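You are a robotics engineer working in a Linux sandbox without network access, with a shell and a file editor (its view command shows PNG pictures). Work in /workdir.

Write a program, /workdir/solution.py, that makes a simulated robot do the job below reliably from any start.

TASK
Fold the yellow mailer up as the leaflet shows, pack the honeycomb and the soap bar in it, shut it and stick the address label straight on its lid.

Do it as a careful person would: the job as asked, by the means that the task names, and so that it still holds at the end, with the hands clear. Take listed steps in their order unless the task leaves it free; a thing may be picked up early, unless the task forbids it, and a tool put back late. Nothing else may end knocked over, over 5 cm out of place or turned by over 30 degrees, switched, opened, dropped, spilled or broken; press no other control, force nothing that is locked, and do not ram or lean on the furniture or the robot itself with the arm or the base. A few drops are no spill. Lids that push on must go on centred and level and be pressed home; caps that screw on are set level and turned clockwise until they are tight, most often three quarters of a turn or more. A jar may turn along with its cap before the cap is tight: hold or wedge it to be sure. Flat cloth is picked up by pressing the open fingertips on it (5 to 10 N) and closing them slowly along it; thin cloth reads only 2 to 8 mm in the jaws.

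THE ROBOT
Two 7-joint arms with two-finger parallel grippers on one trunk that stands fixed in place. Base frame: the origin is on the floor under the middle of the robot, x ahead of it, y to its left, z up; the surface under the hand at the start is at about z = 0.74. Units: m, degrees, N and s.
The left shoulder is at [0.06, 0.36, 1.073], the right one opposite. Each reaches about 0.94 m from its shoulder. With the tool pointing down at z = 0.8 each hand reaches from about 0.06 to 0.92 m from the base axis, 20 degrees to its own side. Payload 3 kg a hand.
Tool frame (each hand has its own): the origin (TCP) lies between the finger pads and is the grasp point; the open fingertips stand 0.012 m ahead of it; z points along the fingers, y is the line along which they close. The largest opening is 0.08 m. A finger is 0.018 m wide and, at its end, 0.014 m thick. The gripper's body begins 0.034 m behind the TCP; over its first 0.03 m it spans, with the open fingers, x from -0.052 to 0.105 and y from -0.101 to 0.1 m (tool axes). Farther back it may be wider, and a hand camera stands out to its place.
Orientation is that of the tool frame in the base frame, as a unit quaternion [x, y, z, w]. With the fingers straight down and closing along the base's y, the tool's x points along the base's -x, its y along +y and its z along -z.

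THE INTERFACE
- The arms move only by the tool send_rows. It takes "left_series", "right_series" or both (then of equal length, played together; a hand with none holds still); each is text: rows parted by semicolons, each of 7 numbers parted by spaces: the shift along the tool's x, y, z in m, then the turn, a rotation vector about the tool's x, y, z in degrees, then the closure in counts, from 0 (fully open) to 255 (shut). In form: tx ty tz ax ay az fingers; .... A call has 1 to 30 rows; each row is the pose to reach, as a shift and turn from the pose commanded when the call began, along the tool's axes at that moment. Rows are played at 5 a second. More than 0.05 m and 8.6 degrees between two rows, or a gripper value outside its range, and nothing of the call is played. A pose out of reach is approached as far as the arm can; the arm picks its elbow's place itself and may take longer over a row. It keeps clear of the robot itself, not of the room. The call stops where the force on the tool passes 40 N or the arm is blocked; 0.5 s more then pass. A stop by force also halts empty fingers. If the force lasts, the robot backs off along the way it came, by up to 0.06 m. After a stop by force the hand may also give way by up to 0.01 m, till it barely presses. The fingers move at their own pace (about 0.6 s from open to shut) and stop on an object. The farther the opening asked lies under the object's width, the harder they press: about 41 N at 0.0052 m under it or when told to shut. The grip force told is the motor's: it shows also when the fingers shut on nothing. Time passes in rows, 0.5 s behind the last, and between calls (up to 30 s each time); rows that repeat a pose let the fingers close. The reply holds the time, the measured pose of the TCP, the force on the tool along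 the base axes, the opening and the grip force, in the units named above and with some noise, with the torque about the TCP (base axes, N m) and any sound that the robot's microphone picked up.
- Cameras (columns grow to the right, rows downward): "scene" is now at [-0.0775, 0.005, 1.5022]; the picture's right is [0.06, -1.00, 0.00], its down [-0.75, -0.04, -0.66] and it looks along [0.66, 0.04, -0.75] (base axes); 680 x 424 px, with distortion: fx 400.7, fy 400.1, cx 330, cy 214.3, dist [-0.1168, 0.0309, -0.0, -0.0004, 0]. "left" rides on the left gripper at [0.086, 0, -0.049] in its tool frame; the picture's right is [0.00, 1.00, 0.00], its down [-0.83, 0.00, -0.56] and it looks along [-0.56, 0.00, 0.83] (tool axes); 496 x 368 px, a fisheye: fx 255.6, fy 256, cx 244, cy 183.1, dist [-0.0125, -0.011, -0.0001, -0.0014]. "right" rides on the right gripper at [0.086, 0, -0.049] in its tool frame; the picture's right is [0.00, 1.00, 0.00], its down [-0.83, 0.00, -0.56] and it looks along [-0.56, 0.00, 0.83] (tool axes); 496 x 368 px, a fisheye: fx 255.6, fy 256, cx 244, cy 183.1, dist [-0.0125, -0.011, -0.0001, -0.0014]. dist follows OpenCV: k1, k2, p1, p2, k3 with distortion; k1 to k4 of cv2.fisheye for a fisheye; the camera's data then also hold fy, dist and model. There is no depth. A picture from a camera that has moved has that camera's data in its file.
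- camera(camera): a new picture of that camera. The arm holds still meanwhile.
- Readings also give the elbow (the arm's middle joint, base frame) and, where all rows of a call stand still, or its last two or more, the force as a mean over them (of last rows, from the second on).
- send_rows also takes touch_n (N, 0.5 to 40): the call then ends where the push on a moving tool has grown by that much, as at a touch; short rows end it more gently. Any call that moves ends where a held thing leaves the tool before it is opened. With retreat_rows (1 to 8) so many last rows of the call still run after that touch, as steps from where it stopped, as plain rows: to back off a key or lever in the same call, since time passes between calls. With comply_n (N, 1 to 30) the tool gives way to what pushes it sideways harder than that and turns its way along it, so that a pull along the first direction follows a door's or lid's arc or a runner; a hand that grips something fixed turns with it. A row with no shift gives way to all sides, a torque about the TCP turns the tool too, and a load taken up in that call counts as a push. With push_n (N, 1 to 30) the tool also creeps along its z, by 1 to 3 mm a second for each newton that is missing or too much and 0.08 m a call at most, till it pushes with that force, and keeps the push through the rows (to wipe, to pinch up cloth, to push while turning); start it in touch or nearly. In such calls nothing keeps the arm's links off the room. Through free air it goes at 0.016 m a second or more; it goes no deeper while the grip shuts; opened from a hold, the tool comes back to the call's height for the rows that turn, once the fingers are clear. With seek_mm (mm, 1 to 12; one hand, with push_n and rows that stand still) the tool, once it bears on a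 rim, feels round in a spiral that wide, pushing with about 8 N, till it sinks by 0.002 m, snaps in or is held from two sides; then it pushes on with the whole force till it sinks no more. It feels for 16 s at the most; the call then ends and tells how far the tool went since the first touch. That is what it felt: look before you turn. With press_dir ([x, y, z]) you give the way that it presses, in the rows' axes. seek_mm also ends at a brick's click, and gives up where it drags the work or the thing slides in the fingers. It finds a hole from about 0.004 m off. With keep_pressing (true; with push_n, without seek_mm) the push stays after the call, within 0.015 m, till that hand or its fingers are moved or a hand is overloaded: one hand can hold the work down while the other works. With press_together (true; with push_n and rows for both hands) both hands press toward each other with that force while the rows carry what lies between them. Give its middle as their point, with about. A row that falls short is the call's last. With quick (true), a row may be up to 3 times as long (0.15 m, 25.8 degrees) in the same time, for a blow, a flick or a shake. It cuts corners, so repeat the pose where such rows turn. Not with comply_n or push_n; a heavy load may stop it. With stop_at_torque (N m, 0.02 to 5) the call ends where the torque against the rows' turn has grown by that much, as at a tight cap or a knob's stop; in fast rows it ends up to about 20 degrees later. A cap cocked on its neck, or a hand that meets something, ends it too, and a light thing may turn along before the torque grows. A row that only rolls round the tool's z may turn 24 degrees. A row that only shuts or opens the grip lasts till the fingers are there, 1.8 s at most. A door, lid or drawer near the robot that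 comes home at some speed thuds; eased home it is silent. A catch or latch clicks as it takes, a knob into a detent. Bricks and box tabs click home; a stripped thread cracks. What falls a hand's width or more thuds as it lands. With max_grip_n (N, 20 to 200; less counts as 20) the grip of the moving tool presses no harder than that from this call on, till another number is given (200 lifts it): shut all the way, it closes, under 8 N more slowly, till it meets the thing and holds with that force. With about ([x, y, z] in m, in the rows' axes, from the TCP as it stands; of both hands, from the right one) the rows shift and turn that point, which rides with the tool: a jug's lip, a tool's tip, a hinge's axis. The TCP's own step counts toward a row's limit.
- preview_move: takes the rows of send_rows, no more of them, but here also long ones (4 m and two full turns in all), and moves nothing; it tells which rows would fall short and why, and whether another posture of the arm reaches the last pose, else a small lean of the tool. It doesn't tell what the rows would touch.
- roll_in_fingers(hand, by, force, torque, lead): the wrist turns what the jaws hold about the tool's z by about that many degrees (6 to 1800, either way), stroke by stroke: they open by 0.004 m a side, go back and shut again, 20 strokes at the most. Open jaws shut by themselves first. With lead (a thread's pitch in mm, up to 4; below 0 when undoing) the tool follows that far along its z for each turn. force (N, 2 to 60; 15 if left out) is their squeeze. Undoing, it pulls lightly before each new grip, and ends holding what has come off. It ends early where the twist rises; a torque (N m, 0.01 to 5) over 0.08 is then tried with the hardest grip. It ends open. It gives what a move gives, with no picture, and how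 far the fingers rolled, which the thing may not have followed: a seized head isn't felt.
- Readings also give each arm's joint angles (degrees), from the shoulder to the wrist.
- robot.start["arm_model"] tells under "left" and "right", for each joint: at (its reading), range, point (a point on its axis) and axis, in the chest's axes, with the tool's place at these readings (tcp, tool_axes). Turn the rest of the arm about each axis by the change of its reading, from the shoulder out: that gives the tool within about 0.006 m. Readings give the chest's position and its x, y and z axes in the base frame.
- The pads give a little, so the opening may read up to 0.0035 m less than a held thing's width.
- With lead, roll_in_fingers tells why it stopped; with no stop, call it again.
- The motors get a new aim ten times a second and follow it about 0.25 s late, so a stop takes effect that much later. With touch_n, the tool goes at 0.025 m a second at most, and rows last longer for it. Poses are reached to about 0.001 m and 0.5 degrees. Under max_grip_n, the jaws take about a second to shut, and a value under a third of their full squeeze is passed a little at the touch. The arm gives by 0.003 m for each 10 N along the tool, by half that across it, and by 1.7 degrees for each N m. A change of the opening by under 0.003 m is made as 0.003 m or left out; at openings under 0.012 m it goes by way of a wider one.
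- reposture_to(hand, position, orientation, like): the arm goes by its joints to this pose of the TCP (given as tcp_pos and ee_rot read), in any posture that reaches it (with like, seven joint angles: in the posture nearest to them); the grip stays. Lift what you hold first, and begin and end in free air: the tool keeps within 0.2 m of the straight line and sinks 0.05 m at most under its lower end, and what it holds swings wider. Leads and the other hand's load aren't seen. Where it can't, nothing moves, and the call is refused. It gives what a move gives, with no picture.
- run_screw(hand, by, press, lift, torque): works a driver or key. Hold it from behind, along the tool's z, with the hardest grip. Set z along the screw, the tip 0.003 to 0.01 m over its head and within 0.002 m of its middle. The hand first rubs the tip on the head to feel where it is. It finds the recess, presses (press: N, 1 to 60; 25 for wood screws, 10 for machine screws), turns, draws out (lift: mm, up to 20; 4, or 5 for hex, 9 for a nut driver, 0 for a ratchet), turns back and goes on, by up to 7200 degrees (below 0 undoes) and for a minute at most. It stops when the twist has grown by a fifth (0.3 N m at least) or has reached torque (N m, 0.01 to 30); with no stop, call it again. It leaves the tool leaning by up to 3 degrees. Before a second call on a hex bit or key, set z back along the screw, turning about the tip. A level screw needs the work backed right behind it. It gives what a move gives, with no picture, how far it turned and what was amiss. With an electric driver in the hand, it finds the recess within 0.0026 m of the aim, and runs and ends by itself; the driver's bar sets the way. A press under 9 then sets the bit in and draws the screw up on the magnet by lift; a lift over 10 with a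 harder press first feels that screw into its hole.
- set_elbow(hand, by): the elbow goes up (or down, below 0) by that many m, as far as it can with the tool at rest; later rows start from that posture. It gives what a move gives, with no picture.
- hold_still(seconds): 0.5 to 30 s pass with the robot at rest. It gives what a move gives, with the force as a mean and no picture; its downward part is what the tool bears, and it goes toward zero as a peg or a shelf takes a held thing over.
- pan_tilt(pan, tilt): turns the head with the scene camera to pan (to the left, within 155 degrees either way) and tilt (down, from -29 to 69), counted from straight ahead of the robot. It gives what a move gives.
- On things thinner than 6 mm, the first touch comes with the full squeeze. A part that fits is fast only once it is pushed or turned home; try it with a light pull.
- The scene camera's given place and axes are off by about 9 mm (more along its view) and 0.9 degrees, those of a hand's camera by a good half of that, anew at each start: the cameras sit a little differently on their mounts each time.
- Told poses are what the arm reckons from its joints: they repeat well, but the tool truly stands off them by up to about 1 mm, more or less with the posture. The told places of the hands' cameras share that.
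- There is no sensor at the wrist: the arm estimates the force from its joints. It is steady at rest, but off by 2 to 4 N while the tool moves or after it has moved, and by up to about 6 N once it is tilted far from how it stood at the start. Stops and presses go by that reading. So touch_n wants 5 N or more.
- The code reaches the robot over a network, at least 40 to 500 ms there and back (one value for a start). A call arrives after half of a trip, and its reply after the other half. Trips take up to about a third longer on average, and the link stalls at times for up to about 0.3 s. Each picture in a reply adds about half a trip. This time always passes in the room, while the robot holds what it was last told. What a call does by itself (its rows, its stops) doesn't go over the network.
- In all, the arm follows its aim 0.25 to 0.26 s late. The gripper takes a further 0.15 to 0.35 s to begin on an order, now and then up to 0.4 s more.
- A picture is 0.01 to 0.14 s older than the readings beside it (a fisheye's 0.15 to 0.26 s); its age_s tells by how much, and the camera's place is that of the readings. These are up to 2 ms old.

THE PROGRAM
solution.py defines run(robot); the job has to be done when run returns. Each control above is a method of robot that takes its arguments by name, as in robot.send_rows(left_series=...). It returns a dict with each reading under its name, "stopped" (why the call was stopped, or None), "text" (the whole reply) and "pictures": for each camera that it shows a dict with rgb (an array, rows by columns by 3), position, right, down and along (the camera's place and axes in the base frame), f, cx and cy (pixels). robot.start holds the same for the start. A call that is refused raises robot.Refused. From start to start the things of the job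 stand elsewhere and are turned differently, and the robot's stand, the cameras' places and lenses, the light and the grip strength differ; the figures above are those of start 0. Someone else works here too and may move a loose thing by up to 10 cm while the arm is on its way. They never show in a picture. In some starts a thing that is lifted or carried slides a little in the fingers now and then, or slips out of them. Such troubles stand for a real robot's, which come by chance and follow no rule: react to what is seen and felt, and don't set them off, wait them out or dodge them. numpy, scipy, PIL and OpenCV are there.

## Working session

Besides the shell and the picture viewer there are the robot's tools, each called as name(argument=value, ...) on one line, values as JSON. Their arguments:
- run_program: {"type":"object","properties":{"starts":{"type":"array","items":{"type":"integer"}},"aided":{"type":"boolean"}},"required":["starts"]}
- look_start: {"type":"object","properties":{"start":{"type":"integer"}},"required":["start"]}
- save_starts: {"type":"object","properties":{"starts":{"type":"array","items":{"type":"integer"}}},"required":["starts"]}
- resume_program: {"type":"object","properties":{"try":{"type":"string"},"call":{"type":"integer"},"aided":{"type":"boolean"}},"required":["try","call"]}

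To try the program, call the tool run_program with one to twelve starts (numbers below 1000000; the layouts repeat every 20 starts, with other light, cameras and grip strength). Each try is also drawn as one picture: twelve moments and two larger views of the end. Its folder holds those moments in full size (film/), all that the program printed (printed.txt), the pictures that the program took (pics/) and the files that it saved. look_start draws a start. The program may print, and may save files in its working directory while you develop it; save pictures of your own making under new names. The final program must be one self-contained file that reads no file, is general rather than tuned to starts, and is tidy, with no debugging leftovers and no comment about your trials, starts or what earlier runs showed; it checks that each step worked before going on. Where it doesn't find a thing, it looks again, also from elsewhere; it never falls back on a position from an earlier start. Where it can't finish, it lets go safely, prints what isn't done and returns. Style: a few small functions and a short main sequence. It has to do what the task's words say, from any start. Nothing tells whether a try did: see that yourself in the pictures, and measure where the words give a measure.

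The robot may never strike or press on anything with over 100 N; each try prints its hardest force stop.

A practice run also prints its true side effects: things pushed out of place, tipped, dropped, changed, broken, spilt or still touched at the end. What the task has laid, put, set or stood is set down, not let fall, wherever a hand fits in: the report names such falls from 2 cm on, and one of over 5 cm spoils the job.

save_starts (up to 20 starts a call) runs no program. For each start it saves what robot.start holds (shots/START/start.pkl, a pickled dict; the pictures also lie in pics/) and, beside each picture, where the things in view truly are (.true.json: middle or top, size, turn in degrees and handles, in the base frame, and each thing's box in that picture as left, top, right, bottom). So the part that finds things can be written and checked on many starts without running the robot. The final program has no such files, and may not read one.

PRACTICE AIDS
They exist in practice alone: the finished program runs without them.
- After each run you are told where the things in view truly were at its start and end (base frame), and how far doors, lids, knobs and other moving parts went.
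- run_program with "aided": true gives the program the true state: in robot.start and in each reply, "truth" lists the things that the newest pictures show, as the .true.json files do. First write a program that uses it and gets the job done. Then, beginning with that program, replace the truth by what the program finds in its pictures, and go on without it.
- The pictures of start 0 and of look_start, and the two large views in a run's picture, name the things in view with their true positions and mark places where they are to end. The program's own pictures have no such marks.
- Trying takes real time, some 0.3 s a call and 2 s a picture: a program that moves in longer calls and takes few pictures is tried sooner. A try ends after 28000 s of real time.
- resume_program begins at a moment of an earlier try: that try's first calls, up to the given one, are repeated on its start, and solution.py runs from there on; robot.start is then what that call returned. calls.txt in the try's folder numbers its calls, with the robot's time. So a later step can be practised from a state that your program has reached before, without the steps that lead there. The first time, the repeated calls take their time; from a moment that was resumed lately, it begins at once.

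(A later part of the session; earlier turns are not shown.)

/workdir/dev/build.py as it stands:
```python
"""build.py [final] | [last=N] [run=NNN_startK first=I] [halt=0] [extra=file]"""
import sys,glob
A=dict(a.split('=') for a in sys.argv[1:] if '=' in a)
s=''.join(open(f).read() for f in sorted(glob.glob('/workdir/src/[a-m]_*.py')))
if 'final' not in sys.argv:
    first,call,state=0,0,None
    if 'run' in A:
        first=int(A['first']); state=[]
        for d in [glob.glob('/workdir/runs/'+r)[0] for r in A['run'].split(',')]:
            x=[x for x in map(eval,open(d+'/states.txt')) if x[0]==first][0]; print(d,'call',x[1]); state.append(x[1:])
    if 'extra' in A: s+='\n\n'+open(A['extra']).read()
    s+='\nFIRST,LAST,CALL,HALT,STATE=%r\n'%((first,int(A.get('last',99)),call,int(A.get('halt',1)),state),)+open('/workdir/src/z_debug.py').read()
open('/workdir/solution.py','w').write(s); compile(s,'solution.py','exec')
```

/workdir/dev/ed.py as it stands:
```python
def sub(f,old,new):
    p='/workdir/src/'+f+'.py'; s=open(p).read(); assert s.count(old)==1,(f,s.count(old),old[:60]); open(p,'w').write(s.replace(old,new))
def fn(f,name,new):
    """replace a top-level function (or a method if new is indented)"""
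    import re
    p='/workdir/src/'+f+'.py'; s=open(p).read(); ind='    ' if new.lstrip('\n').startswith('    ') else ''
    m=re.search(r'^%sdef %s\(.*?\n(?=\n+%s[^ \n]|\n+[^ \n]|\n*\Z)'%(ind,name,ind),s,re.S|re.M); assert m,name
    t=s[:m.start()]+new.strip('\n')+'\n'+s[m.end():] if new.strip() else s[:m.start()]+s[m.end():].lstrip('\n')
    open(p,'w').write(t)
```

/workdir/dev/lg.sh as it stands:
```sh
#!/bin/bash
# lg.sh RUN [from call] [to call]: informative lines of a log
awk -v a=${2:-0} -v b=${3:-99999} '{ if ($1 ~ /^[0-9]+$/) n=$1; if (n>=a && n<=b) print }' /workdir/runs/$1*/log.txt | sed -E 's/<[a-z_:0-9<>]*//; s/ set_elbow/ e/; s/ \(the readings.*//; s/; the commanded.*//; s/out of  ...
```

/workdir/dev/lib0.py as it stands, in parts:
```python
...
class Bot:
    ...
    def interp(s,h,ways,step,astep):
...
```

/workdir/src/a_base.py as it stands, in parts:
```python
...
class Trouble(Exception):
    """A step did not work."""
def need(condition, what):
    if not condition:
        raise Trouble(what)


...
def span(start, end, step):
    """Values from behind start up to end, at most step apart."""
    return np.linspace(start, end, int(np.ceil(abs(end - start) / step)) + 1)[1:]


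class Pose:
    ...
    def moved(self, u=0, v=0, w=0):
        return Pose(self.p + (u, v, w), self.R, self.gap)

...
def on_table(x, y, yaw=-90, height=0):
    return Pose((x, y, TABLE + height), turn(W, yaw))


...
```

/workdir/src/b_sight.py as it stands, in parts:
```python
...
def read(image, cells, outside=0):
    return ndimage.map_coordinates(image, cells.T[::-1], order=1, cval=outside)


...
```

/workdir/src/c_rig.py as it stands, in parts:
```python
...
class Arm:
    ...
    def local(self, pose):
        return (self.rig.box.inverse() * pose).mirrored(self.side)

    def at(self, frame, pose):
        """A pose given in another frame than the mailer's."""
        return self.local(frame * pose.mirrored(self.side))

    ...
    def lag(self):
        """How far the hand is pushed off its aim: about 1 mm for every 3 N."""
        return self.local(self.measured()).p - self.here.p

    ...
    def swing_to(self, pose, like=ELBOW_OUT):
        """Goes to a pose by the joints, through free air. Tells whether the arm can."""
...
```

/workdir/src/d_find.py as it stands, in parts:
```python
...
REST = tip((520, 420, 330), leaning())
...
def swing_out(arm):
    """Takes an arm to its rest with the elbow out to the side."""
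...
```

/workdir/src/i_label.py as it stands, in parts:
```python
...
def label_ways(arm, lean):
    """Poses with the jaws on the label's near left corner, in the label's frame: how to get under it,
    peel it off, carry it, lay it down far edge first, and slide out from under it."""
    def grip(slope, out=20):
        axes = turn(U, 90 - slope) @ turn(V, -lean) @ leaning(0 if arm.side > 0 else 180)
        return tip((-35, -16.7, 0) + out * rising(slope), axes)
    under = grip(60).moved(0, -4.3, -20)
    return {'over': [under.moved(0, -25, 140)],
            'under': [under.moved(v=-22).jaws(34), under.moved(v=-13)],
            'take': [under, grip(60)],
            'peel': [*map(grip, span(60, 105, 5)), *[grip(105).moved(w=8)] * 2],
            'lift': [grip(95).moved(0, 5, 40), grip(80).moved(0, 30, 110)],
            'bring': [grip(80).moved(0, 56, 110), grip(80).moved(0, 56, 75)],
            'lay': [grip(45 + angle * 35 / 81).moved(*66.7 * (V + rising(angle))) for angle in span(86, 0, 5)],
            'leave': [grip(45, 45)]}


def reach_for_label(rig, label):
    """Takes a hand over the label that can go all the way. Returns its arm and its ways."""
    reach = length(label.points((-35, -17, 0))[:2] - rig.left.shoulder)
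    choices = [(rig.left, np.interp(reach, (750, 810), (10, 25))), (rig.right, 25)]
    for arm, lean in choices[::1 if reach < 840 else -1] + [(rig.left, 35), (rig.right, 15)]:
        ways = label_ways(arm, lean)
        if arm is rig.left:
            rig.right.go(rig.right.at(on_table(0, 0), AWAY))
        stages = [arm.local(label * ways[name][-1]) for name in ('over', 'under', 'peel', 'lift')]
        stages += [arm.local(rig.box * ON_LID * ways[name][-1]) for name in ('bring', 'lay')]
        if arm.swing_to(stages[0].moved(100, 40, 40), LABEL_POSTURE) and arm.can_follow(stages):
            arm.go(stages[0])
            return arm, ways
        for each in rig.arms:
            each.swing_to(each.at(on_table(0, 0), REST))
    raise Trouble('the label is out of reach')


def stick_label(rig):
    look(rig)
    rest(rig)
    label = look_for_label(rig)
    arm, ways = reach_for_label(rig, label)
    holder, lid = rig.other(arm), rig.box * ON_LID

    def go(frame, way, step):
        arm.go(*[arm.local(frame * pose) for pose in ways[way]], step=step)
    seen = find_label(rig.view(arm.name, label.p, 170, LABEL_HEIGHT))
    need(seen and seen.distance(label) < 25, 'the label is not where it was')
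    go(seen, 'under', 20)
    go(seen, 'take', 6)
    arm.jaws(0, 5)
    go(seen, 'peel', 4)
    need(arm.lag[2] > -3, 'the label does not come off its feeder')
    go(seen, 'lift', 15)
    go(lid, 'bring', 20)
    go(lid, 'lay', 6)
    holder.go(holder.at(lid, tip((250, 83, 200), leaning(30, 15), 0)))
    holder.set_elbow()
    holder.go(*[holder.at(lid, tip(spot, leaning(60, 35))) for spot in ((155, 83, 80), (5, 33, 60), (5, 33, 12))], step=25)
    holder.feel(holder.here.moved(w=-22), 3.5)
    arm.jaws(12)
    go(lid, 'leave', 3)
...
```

run_program(starts=[113,107,246], aided=true)

```text
start 113: the program ran to its end; ended at 100 s after 77 calls; force stops 0; side effects: hp label is still touched; picture: runs/092_start113/film.png
truly, at the start (base frame, m): yellow mailer middle [0.736, -0.034, 0.741], turned 78.0 degrees; honeycomb middle [0.812, 0.34, 0.75], turned -55.0 degrees; yellow mailer inside top [0.732, -0.033, 0.743], turned 78.0 degrees; soap bar middle [0.553, 0.22, 0.749], turned -135.0 degrees; address label middle [0.493, -0.393, 0.815], turned -73.0 degrees; yellow mailer left back ear middle [0.622, -0.124, 0.741], turned to 0.0 degrees (shut 90.0, open 0.0); yellow mailer right lid wing middle [0.576, 0.104, 0.741], turned to 0.0 degrees (shut 90.0, open 0.0); yellow mailer left inner wall middle [0.695, -0.219, 0.741], turned to 0.0 degrees (shut 90.0, open 0.0); yellow mailer left wall top middle [0.702, -0.185, 0.741], turned to 0.0 degrees (shut 90.0, open 0.0); yellow mailer left outer wall middle [0.71, -0.151, 0.741], turned to 0.0 degrees (shut 90.0, open 0.0); yellow mailer left lid wing middle [0.533, -0.092, 0.741], turned to 0.0 degrees (shut 90.0, open 0.0); label feeder middle [0.524, -0.383, 0.777], turned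 -73.0 degrees; yellow mailer tuck flap middle [0.47, 0.024, 0.741], turned to -0.0 degrees (shut 90.0, open 0.0); yellow mailer right back ear middle [0.67, 0.095, 0.741], turned to 0.0 degrees (shut 90.0, open 0.0); yellow mailer back wall middle [0.645, -0.014, 0.741], turned to -0.0 degrees (shut 90.0, open 0.0); yellow mailer lid middle [0.555, 0.006, 0.741], turned to -0.0 degrees (shut 90.0, open 0.0)
truly, at the end (base frame, m): yellow mailer middle [0.736, -0.034, 0.741], turned 78.0 degrees; yellow mailer inside top [0.732, -0.033, 0.743], turned 78.0 degrees; soap bar middle [0.553, 0.22, 0.749], turned -135.0 degrees; address label middle [0.507, -0.387, 0.906], turned -73.0 degrees; label feeder middle [0.523, -0.383, 0.777], turned -73.0 degrees; yellow mailer left inner wall middle [0.695, -0.219, 0.741], turned to 0.0 degrees (shut 90.0, open 0.0); yellow mailer left lid wing middle [0.533, -0.092, 0.741], turned to 0.0 degrees (shut 90.0, open 0.0); yellow mailer left back ear middle [0.622, -0.124, 0.741], turned to 0.0 degrees (shut 90.0, open 0.0); yellow mailer left wall top middle [0.702, -0.185, 0.741], turned to 0.0 degrees (shut 90.0, open 0.0); yellow mailer left outer wall middle [0.71, -0.151, 0.741], turned to 0.0 degrees (shut 90.0, open 0.0); yellow mailer lid middle [0.555, 0.006, 0.741], turned to -0.0 degrees (shut 90.0, open 0.0); yellow mailer left front ear middle [0.801, -0.163, 0.741], turned to -0.0 degrees (shut 90.0, open 0.0); yellow mailer back wall middle [0.645, -0.014, 0.741], turned to -0.0 degrees (shut 90.0, open 0.0); yellow mailer tuck flap middle [0.47, 0.024, 0.741], turned to -0.0 degrees (shut 90.0, open 0.0)
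truly, parts that move: yellow mailer left back ear turns from 90 (shut) to 0 (open) degrees: 0 at the start, 0 to 0 on the way, 0 at the end; yellow mailer right lid wing turns from 90 (shut) to 0 (open) degrees: 0 at the start, 0 to 0 on the way, 0 at the end; yellow mailer left inner wall turns from 90 (shut) to 0 (open) degrees: 0 at the start, 0 to 0 on the way, 0 at the end; yellow mailer left wall top turns from 90 (shut) to 0 (open) degrees: 0 at the start, 0 to 0 on the way, 0 at the end; yellow mailer left outer wall turns from 90 (shut) to 0 (open) degrees: 0 at the start, 0 to 0 on the way, 0 at the end; yellow mailer left lid wing turns from 90 (shut) to 0 (open) degrees: 0 at the start, 0 to 0 on the way, 0 at the end; yellow mailer tuck flap turns from 90 (shut) to 0 (open) degrees: -0 at the start, -0 to -0 on the way, -0 at the end; yellow mailer right back ear turns from 90 (shut) to 0 (open) degrees: 0 at the start, 0 to 0 on the way, 0 at the end

start 107: the program ran to its end; ended at 99 s after 78 calls; force stops 0; side effects: hp label is still touched; picture: runs/092_start107/film.png
truly, at the start (base frame, m): yellow mailer middle [0.574, -0.031, 0.741], turned -53.0 degrees; honeycomb middle [0.418, 0.189, 0.75], turned 9.0 degrees; yellow mailer inside top [0.577, -0.028, 0.743], turned -53.0 degrees; soap bar middle [0.43, 0.292, 0.749], turned 153.0 degrees; address label middle [0.557, -0.382, 0.815], turned -109.0 degrees; label feeder middle [0.588, -0.393, 0.777], turned -109.0 degrees; yellow mailer right front ear middle [0.569, -0.176, 0.741], turned to -0.0 degrees (shut 90.0, open 0.0); yellow mailer right inner wall middle [0.689, -0.181, 0.741], turned to 0.0 degrees (shut 90.0, open 0.0); yellow mailer right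 wall top middle [0.668, -0.154, 0.741], turned to 0.0 degrees (shut 90.0, open 0.0); yellow mailer left lid wing middle [0.661, 0.162, 0.741], turned to 0.0 degrees (shut 90.0, open 0.0); yellow mailer right outer wall middle [0.647, -0.126, 0.741], turned to 0.0 degrees (shut 90.0, open 0.0); yellow mailer left back ear middle [0.579, 0.114, 0.741], turned to 0.0 degrees (shut 90.0, open 0.0); yellow mailer front wall middle [0.5, -0.087, 0.741], turned to 0.0 degrees (shut 90.0, open 0.0); yellow mailer lid middle [0.721, 0.081, 0.741], turned to -0.0 degrees (shut 90.0, open 0.0); yellow mailer tuck flap middle [0.79, 0.134, 0.741], turned to -0.0 degrees (shut 90.0, open 0.0); yellow mailer back wall middle [0.648, 0.026, 0.741], turned to -0.0 degrees (shut 90.0, open 0.0)
truly, at the end (base frame, m): yellow mailer middle [0.574, -0.031, 0.741], turned -53.0 degrees; honeycomb middle [0.418, 0.189, 0.75], turned 9.0 degrees; yellow mailer inside top [0.577, -0.028, 0.743], turned -53.0 degrees; soap bar middle [0.43, 0.292, 0.749], turned 153.0 degrees; address label middle [0.569, -0.385, 0.908], turned -110.0 degrees; label feeder middle [0.588, -0.393, 0.777], turned -109.0 degrees; yellow mailer right front ear middle [0.569, -0.176, 0.741], turned to -0.0 degrees (shut 90.0, open 0.0); yellow mailer right inner wall middle [0.689, -0.181, 0.741], turned to 0.0 degrees (shut 90.0, open 0.0); yellow mailer right wall top middle [0.668, -0.154, 0.741], turned to 0.0 degrees (shut 90.0, open 0.0); yellow mailer right outer wall middle [0.647, -0.126, 0.741], turned to 0.0 degrees (shut 90.0, open 0.0); yellow mailer front wall middle [0.5, -0.087, 0.741], turned to 0.0 degrees (shut 90.0, open 0.0); yellow mailer right back ear middle [0.715, -0.064, 0.741],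 turned to 0.0 degrees (shut 90.0, open 0.0); leaflet middle [0.928, -0.137, 0.873], turned -94.0 degrees; yellow mailer left front ear middle [0.433, 0.003, 0.741], turned to -0.0 degrees (shut 90.0, open 0.0); yellow mailer back wall middle [0.648, 0.026, 0.741], turned to -0.0 degrees (shut 90.0, open 0.0)
truly, parts that move: yellow mailer right front ear turns from 90 (shut) to 0 (open) degrees: -0 at the start, -0 to -0 on the way, -0 at the end; yellow mailer right inner wall turns from 90 (shut) to 0 (open) degrees: 0 at the start, 0 to 0 on the way, 0 at the end; yellow mailer right wall top turns from 90 (shut) to 0 (open) degrees: 0 at the start, 0 to 0 on the way, 0 at the end; yellow mailer left lid wing turns from 90 (shut) to 0 (open) degrees: 0 at the start, 0 to 0 on the way, 0 at the end; yellow mailer right outer wall turns from 90 (shut) to 0 (open) degrees: 0 at the start, 0 to 0 on the way, 0 at the end; yellow mailer left back ear turns from 90 (shut) to 0 (open) degrees: 0 at the start, 0 to 0 on the way, 0 at the end; yellow mailer front wall turns from 90 (shut) to 0 (open) degrees: 0 at the start, 0 to 0 on the way, 0 at the end; yellow mailer lid turns from 90 (shut) to 0 (open) degrees: -0 at the start, -0 to -0 on the way, -0 at the end

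start 246: the program ran to its end; ended at 96 s after 65 calls; force stops 0; side effects: none; picture: runs/092_start246/film.png
truly, at the start (base frame, m): yellow mailer middle [0.392, 0.085, 0.741], turned -111.0 degrees; honeycomb middle [0.376, 0.402, 0.75], turned -145.0 degrees; yellow mailer inside top [0.396, 0.084, 0.743], turned -111.0 degrees; soap bar middle [0.63, 0.426, 0.749], turned -106.0 degrees; address label middle [0.326, -0.258, 0.815], turned -63.0 degrees; yellow mailer right lid wing middle [0.529, -0.075, 0.741], turned to 0.0 degrees (shut 90.0, open 0.0); yellow mailer right back ear middle [0.437, -0.053, 0.741], turned to 0.0 degrees (shut 90.0, open 0.0); yellow mailer lid middle [0.564, 0.019, 0.741], turned to -0.0 degrees (shut 90.0, open 0.0); yellow mailer back wall middle [0.479, 0.051, 0.741], turned to -0.0 degrees (shut 90.0, open 0.0); yellow mailer tuck flap middle [0.646, -0.013, 0.741], turned to -0.0 degrees (shut 90.0, open 0.0); yellow mailer right outer wall middle [0.349, -0.027, 0.741], turned to 0.0 degrees (shut 90.0, open 0.0); yellow mailer right wall top middle [0.336, -0.059, 0.741], turned to 0.0 degrees (shut 90.0, open 0.0); yellow mailer left lid wing middle [0.601, 0.112, 0.741], turned to 0.0 degrees (shut 90.0, open 0.0); yellow mailer right inner wall middle [0.324, -0.091, 0.741], turned to 0.0 degrees (shut 90.0, open 0.0); label feeder middle [0.355, -0.243, 0.777], turned -63.0 degrees; yellow mailer left back ear middle [0.518, 0.157, 0.741], turned to 0.0 degrees (shut 90.0, open 0.0)
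truly, at the end (base frame, m): yellow mailer middle [0.392, 0.085, 0.741], turned -111.0 degrees; honeycomb middle [0.376, 0.402, 0.75], turned -145.0 degrees; yellow mailer inside top [0.396, 0.084, 0.743], turned -111.0 degrees; soap bar middle [0.63, 0.426, 0.749], turned -106.0 degrees; address label middle [0.326, -0.258, 0.815], turned -63.0 degrees; label feeder middle [0.355, -0.243, 0.777], turned -63.0 degrees; yellow mailer right inner wall middle [0.324, -0.091, 0.741], turned to 0.0 degrees (shut 90.0, open 0.0); yellow mailer right wall top middle [0.336, -0.059, 0.741], turned to 0.0 degrees (shut 90.0, open 0.0); yellow mailer right outer wall middle [0.349, -0.027, 0.741], turned to 0.0 degrees (shut 90.0, open 0.0); yellow mailer right front ear middle [0.266, 0.013, 0.741], turned to -0.0 degrees (shut 90.0, open 0.0); yellow mailer right back ear middle [0.437, -0.053, 0.741], turned to 0.0 degrees (shut 90.0, open 0.0); yellow mailer right lid wing middle [0.529, -0.075, 0.741], turned to 0.0 degrees (shut 90.0, open 0.0); yellow mailer front wall middle [0.305, 0.119, 0.741], turned to 0.0 degrees (shut 90.0, open 0.0); yellow mailer back wall middle [0.479, 0.051, 0.741], turned to -0.0 degrees (shut 90.0, open 0.0); yellow mailer lid middle [0.564, 0.019, 0.741], turned to -0.0 degrees (shut 90.0, open 0.0)
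truly, parts that move: yellow mailer right lid wing turns from 90 (shut) to 0 (open) degrees: 0 at the start, 0 to 0 on the way, 0 at the end; yellow mailer right back ear turns from 90 (shut) to 0 (open) degrees: 0 at the start, 0 to 0 on the way, 0 at the end; yellow mailer lid turns from 90 (shut) to 0 (open) degrees: -0 at the start, -0 to -0 on the way, -0 at the end; yellow mailer back wall turns from 90 (shut) to 0 (open) degrees: -0 at the start, -0 to -0 on the way, -0 at the end; yellow mailer tuck flap turns from 90 (shut) to 0 (open) degrees: -0 at the start, -0 to -0 on the way, -0 at the end; yellow mailer right outer wall turns from 90 (shut) to 0 (open) degrees: 0 at the start, 0 to 0 on the way, 0 at the end; yellow mailer right wall top turns from 90 (shut) to 0 (open) degrees: 0 at the start, 0 to 0 on the way, 0 at the end; yellow mailer left lid wing turns from 90 (shut) to 0 (open) degrees: 0 at the start, 0 to 0 on the way, 0 at the end
step 1 call 65 left hand out of reach, approached as far as the arm can: row 1 (row 1: the arm would meet the robot's body; short by 0.007 m and 0.0 degrees)
```

```bash
cd /workdir && for s in 113 107 246; do grep -E "calib|table|TROUBLE|REFUSED" runs/092_start$s/log.txt | cut -c1-200;  W=200 dev/lg.sh 092_start$s 52 | grep -v addre | tail -22; echo; done
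```

```text
7  calibrate:632
8 wait calibrate:633
9 camera calibrate:633
10  calibrate:632
11  calibrate:632
12 wait calibrate:633
13 camera calibrate:633
14  calibrate:632
15  calibrate:632
16 wait calibrate:633
17 camera calibrate:633
18  calibrate:632
19  calibrate:632
20 wait calibrate:633
21 camera calibrate:633
25  calibrate:632 rlag(-0,1,-2)
26 wait calibrate:633
27 camera calibrate:633
28  calibrate:632
29  calibrate:632
30 wait calibrate:633
31 camera calibrate:633
32  calibrate:632
33  calibrate:632
34 wait calibrate:633
35 camera calibrate:633
36  calibrate:632
37  calibrate:632
38 wait calibrate:633
39 camera calibrate:633
43 wait calibrate:635
44 camera calibrate:635
  calib err -0.8,-0.2 -0.3 left 0.72 l(-2,-1,8;-0.4,-0.2,0.3) r(2,-1,-5;-0.5,0.0,0.1) s(-1,-8,5;1.1,-0.1,-0.3)
47 wait measure_table:644 box(0,-1,1,0,0)
48 camera measure_table:644
49 wait measure_table:646
50 camera measure_table:646
  table 422 593 -305
53  rest:585 box(34,176,1,168,0)
  label ('493,-391,-71', 'err 0.4,1.6 1.8') 0.91
58 reposture_to reach_for_label:1237
59 preview_move can_follow:478 ! every row is in reach
ARM left 41,52,39,74,-76,52,29
  label ('493,-395,-72', 'err -0.0,-1.5 0.6') 0.95
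63  exp:1318 lo=33.4
    -0.7,1.1,-0.3 [0.814, 0.816] 0 0
    -0.2,1.0,0.2 [0.814, 0.833] 0 0
66  exp:1321 llag(-1,1,-3)
    -0.6,1.0,-2.8 [0.814, 0.846] 0 0
    -0.6,0.7,0.3 [0.815, 0.851] 6 0
    -0.3,0.5,0.8 [0.815, 0.852] 7 0
    0.2,0.1,0.3 [0.815, 0.852] 6 0
    -0.1,0.3,-2.0 [0.815, 0.849] 0 0
    -0.3,0.3,1.3 [0.815, 0.853] 5 0
    -0.2,0.6,0.8 [0.815, 0.852] 3 0
    -0.4,0.5,0.5 [0.815, 0.851] 2 0
    0.2,0.5,0.1 [0.815, 0.85] 1 0
    0.0,0.3,-0.4 [0.815, 0.854] 9 0
    0.4,0.3,0.2 [0.856, 0.956] 81 0
STEP 2 77 t100 real164

3 reposture_to swing_out:592 REFUSED it found no way there; nothing moved
10  calibrate:632
11 wait calibrate:633
12 camera calibrate:633
13  calibrate:632 llag(0,1,-2)
14  calibrate:632
15 wait calibrate:633
16 camera calibrate:633
17  calibrate:632
18  calibrate:632
19 wait calibrate:633
20 camera calibrate:633
21  calibrate:632
22  calibrate:632
23 wait calibrate:633
24 camera calibrate:633
28  calibrate:632
29 wait calibrate:633
30 camera calibrate:633
31  calibrate:632
32  calibrate:632
33 wait calibrate:633
34 camera calibrate:633
35  calibrate:632
36  calibrate:632
37 wait calibrate:633
38 camera calibrate:633
39  calibrate:632
40  calibrate:632 rlag(-2,-1,0)
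41 wait calibrate:633
42 camera calibrate:633
46 wait calibrate:635
47 camera calibrate:635
  calib err -1.2,0.6 0.3 left 0.80 l(3,-4,4;-0.0,0.5,0.2) r(-3,-1,-1;-0.2,0.2,-0.1) s(-2,9,-3;0.0,-0.0,-0.2)
50 wait measure_table:644 box(1,1,1,-0,0)
51 camera measure_table:644
52 wait measure_table:646
53 camera measure_table:646
  table 320 546 -308
STEP 1 55 t73 real100
56  rest:585 box(31,14,1,37,0)
  label ('555,-381,-108', 'err -2.1,1.3 0.7') 0.94
60 reposture_to reach_for_label:1237
61 preview_move can_follow:478 ! every row is in reach
ARM right -83,39,103,146,-83,78,5
  label ('555,-382,-109', 'err -1.9,-0.0 0.1') 0.95
65  exp:1318 rlag(1,-0,-0) ro=34.0
    1.5,-0.3,-0.1 [0.814, 0.816] 0 0
    2.1,0.5,-0.3 [0.814, 0.832] 0 0
    2.3,0.4,-0.4 [0.814, 0.849] 4 0
    2.0,0.7,-0.5 [0.814, 0.849] 4 0
    2.0,0.5,-0.9 [0.814, 0.85] 3 0
    1.8,0.3,-0.7 [0.814, 0.851] 3 0
    2.1,0.3,-0.6 [0.814, 0.851] 3 0
    1.8,0.6,-0.7 [0.814, 0.851] 3 0
    1.6,0.5,-1.0 [0.814, 0.851] 3 0
    1.6,0.5,-0.9 [0.814, 0.851] 3 0
    1.7,0.1,-0.2 [0.814, 0.851] 4 0
    2.0,0.0,-1.2 [0.814, 0.855] 11 0
    0.4,0.3,-0.8 [0.858, 0.958] 84 0
STEP 2 78 t99 real167

7  calibrate:632
8 wait calibrate:633
9 camera calibrate:633
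10  calibrate:632
11  calibrate:632
12 wait calibrate:633
13 camera calibrate:633
14  calibrate:632
15  calibrate:632
16 wait calibrate:633
17 camera calibrate:633
18  calibrate:632
19  calibrate:632
20 wait calibrate:633
21 camera calibrate:633
25  calibrate:632 rlag(-0,-2,0)
26 wait calibrate:633
27 camera calibrate:633
28  calibrate:632
29  calibrate:632
30 wait calibrate:633
31 camera calibrate:633
32  calibrate:632
33  calibrate:632
34 wait calibrate:633
35 camera calibrate:633
36  calibrate:632
37  calibrate:632
38 wait calibrate:633
39 camera calibrate:633
43 wait calibrate:635
44 camera calibrate:635
  calib err 0.7,0.2 -0.1 left 0.79 l(5,-4,-1;-0.3,0.3,0.2) r(-3,1,5;-0.3,-0.3,0.4) s(27,19,6;-1.1,-0.2,-0.5)
47 wait measure_table:644 box(0,-1,1,0,0)
48 camera measure_table:644
49 wait measure_table:646
50 camera measure_table:646
  table 220 749 -163
TROUBLE left hand out of reach, approached as far as the arm can: row 1 (row 1: the arm would meet the robot's body; short by 0.007 m and 0.0 degrees) exp:1318
  label ('323,-258,-63', 'err -3.4,-0.4 -0.2') 0.95
  table 220 749 -163
STEP 1 52 t75 real101
53  rest:585 box(22,-128,1,-21,0)
  label ('323,-258,-63', 'err -3.5,-0.5 -0.1') 0.95
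58 reposture_to reach_for_label:1237
59 preview_move can_follow:478 ! every row is in reach
ARM left 48,28,37,104,-55,66,46
  label ('327,-259,-63', 'err 0.7,-0.7 0.1') 0.98
63  exp:1318 lq(52,41,30,103,-65,58,55) lo=33.6 ! left hand OOR: row 8 (row 8: the arm would meet the robot's body; short by 0.008 m and 0.0 degrees)
65  exp:1318 lq(21,84,81,103,-110,101,57) ! left hand OOR: row 1 (row 1: the arm would meet the robot's body; short by 0.007 m and 0.0 degrees)
TROUBLE left hand OOR: row 1 (row 1: the arm would meet the robot's body; short by 0.007 m and 0.0 degrees) exp:1318
```

```bash
cd /workdir
python3 - <<'E'
exec(open('dev/ed.py').read())
sub('i_label',"'peel': [*map(grip, span(60, 105, 5)), *[grip(105).moved(w=8)] * 2],\n            'lift': [grip(95).moved(0, 5, 40),","'peel': [grip(slope) for slope in (66, 73, 80, 73, 66, 60) * 6],\n            'lift': [grip(80).moved(0, 10, 40),")
sub('i_label',"""    choices = [(rig.left, np.interp(reach, (750, 810), (10, 25))), (rig.right, 25)]
    for arm, lean in choices[::1 if reach < 840 else -1] + [(rig.left, 35), (rig.right, 15)]:
""","""    choices = [(rig.left, np.interp(reach, (750, 810), (10, 25))), (rig.right, 20)]
    for arm, lean in choices[::1 if reach < 840 else -1] + [(rig.left, 22), (rig.left, 35), (rig.right, 10)]:
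""")
sub('i_label',"""        stages = [arm.local(label * ways[name][-1]) for name in ('over', 'under', 'peel', 'lift')]
""","""        stages = [arm.local(label * pose) for pose in (*ways['over'], ways['under'][0].moved(v=-20), *ways['lift'])]
""")
sub('i_label',"""        for each in rig.arms:
            each.swing_to(each.at(on_table(0, 0), REST))
""","""        swing_out(rig.left)
        swing_out(rig.right)
""")
sub('i_label',"def stick_label(rig):",'''def peel(arm, poses):
    """Rocks the gripped corner under a light pull until the feeder lets go of the label."""
    lift = 3
    for pose in poses:
        arm.go(arm.local(pose.moved(w=lift)), step=4)
        lift += 3 + min(0, arm.lag[2])
        if lift > 15:
            return
    raise Trouble('the label does not come off its feeder')


def stick_label(rig):''')
sub('i_label',"""    go(seen, 'peel', 4)
    need(arm.lag[2] > -3, 'the label does not come off its feeder')
""","""    peel(arm, [seen * pose for pose in ways['peel']])
""")
E
python3 dev/build.py
```

```text
(no output)
```

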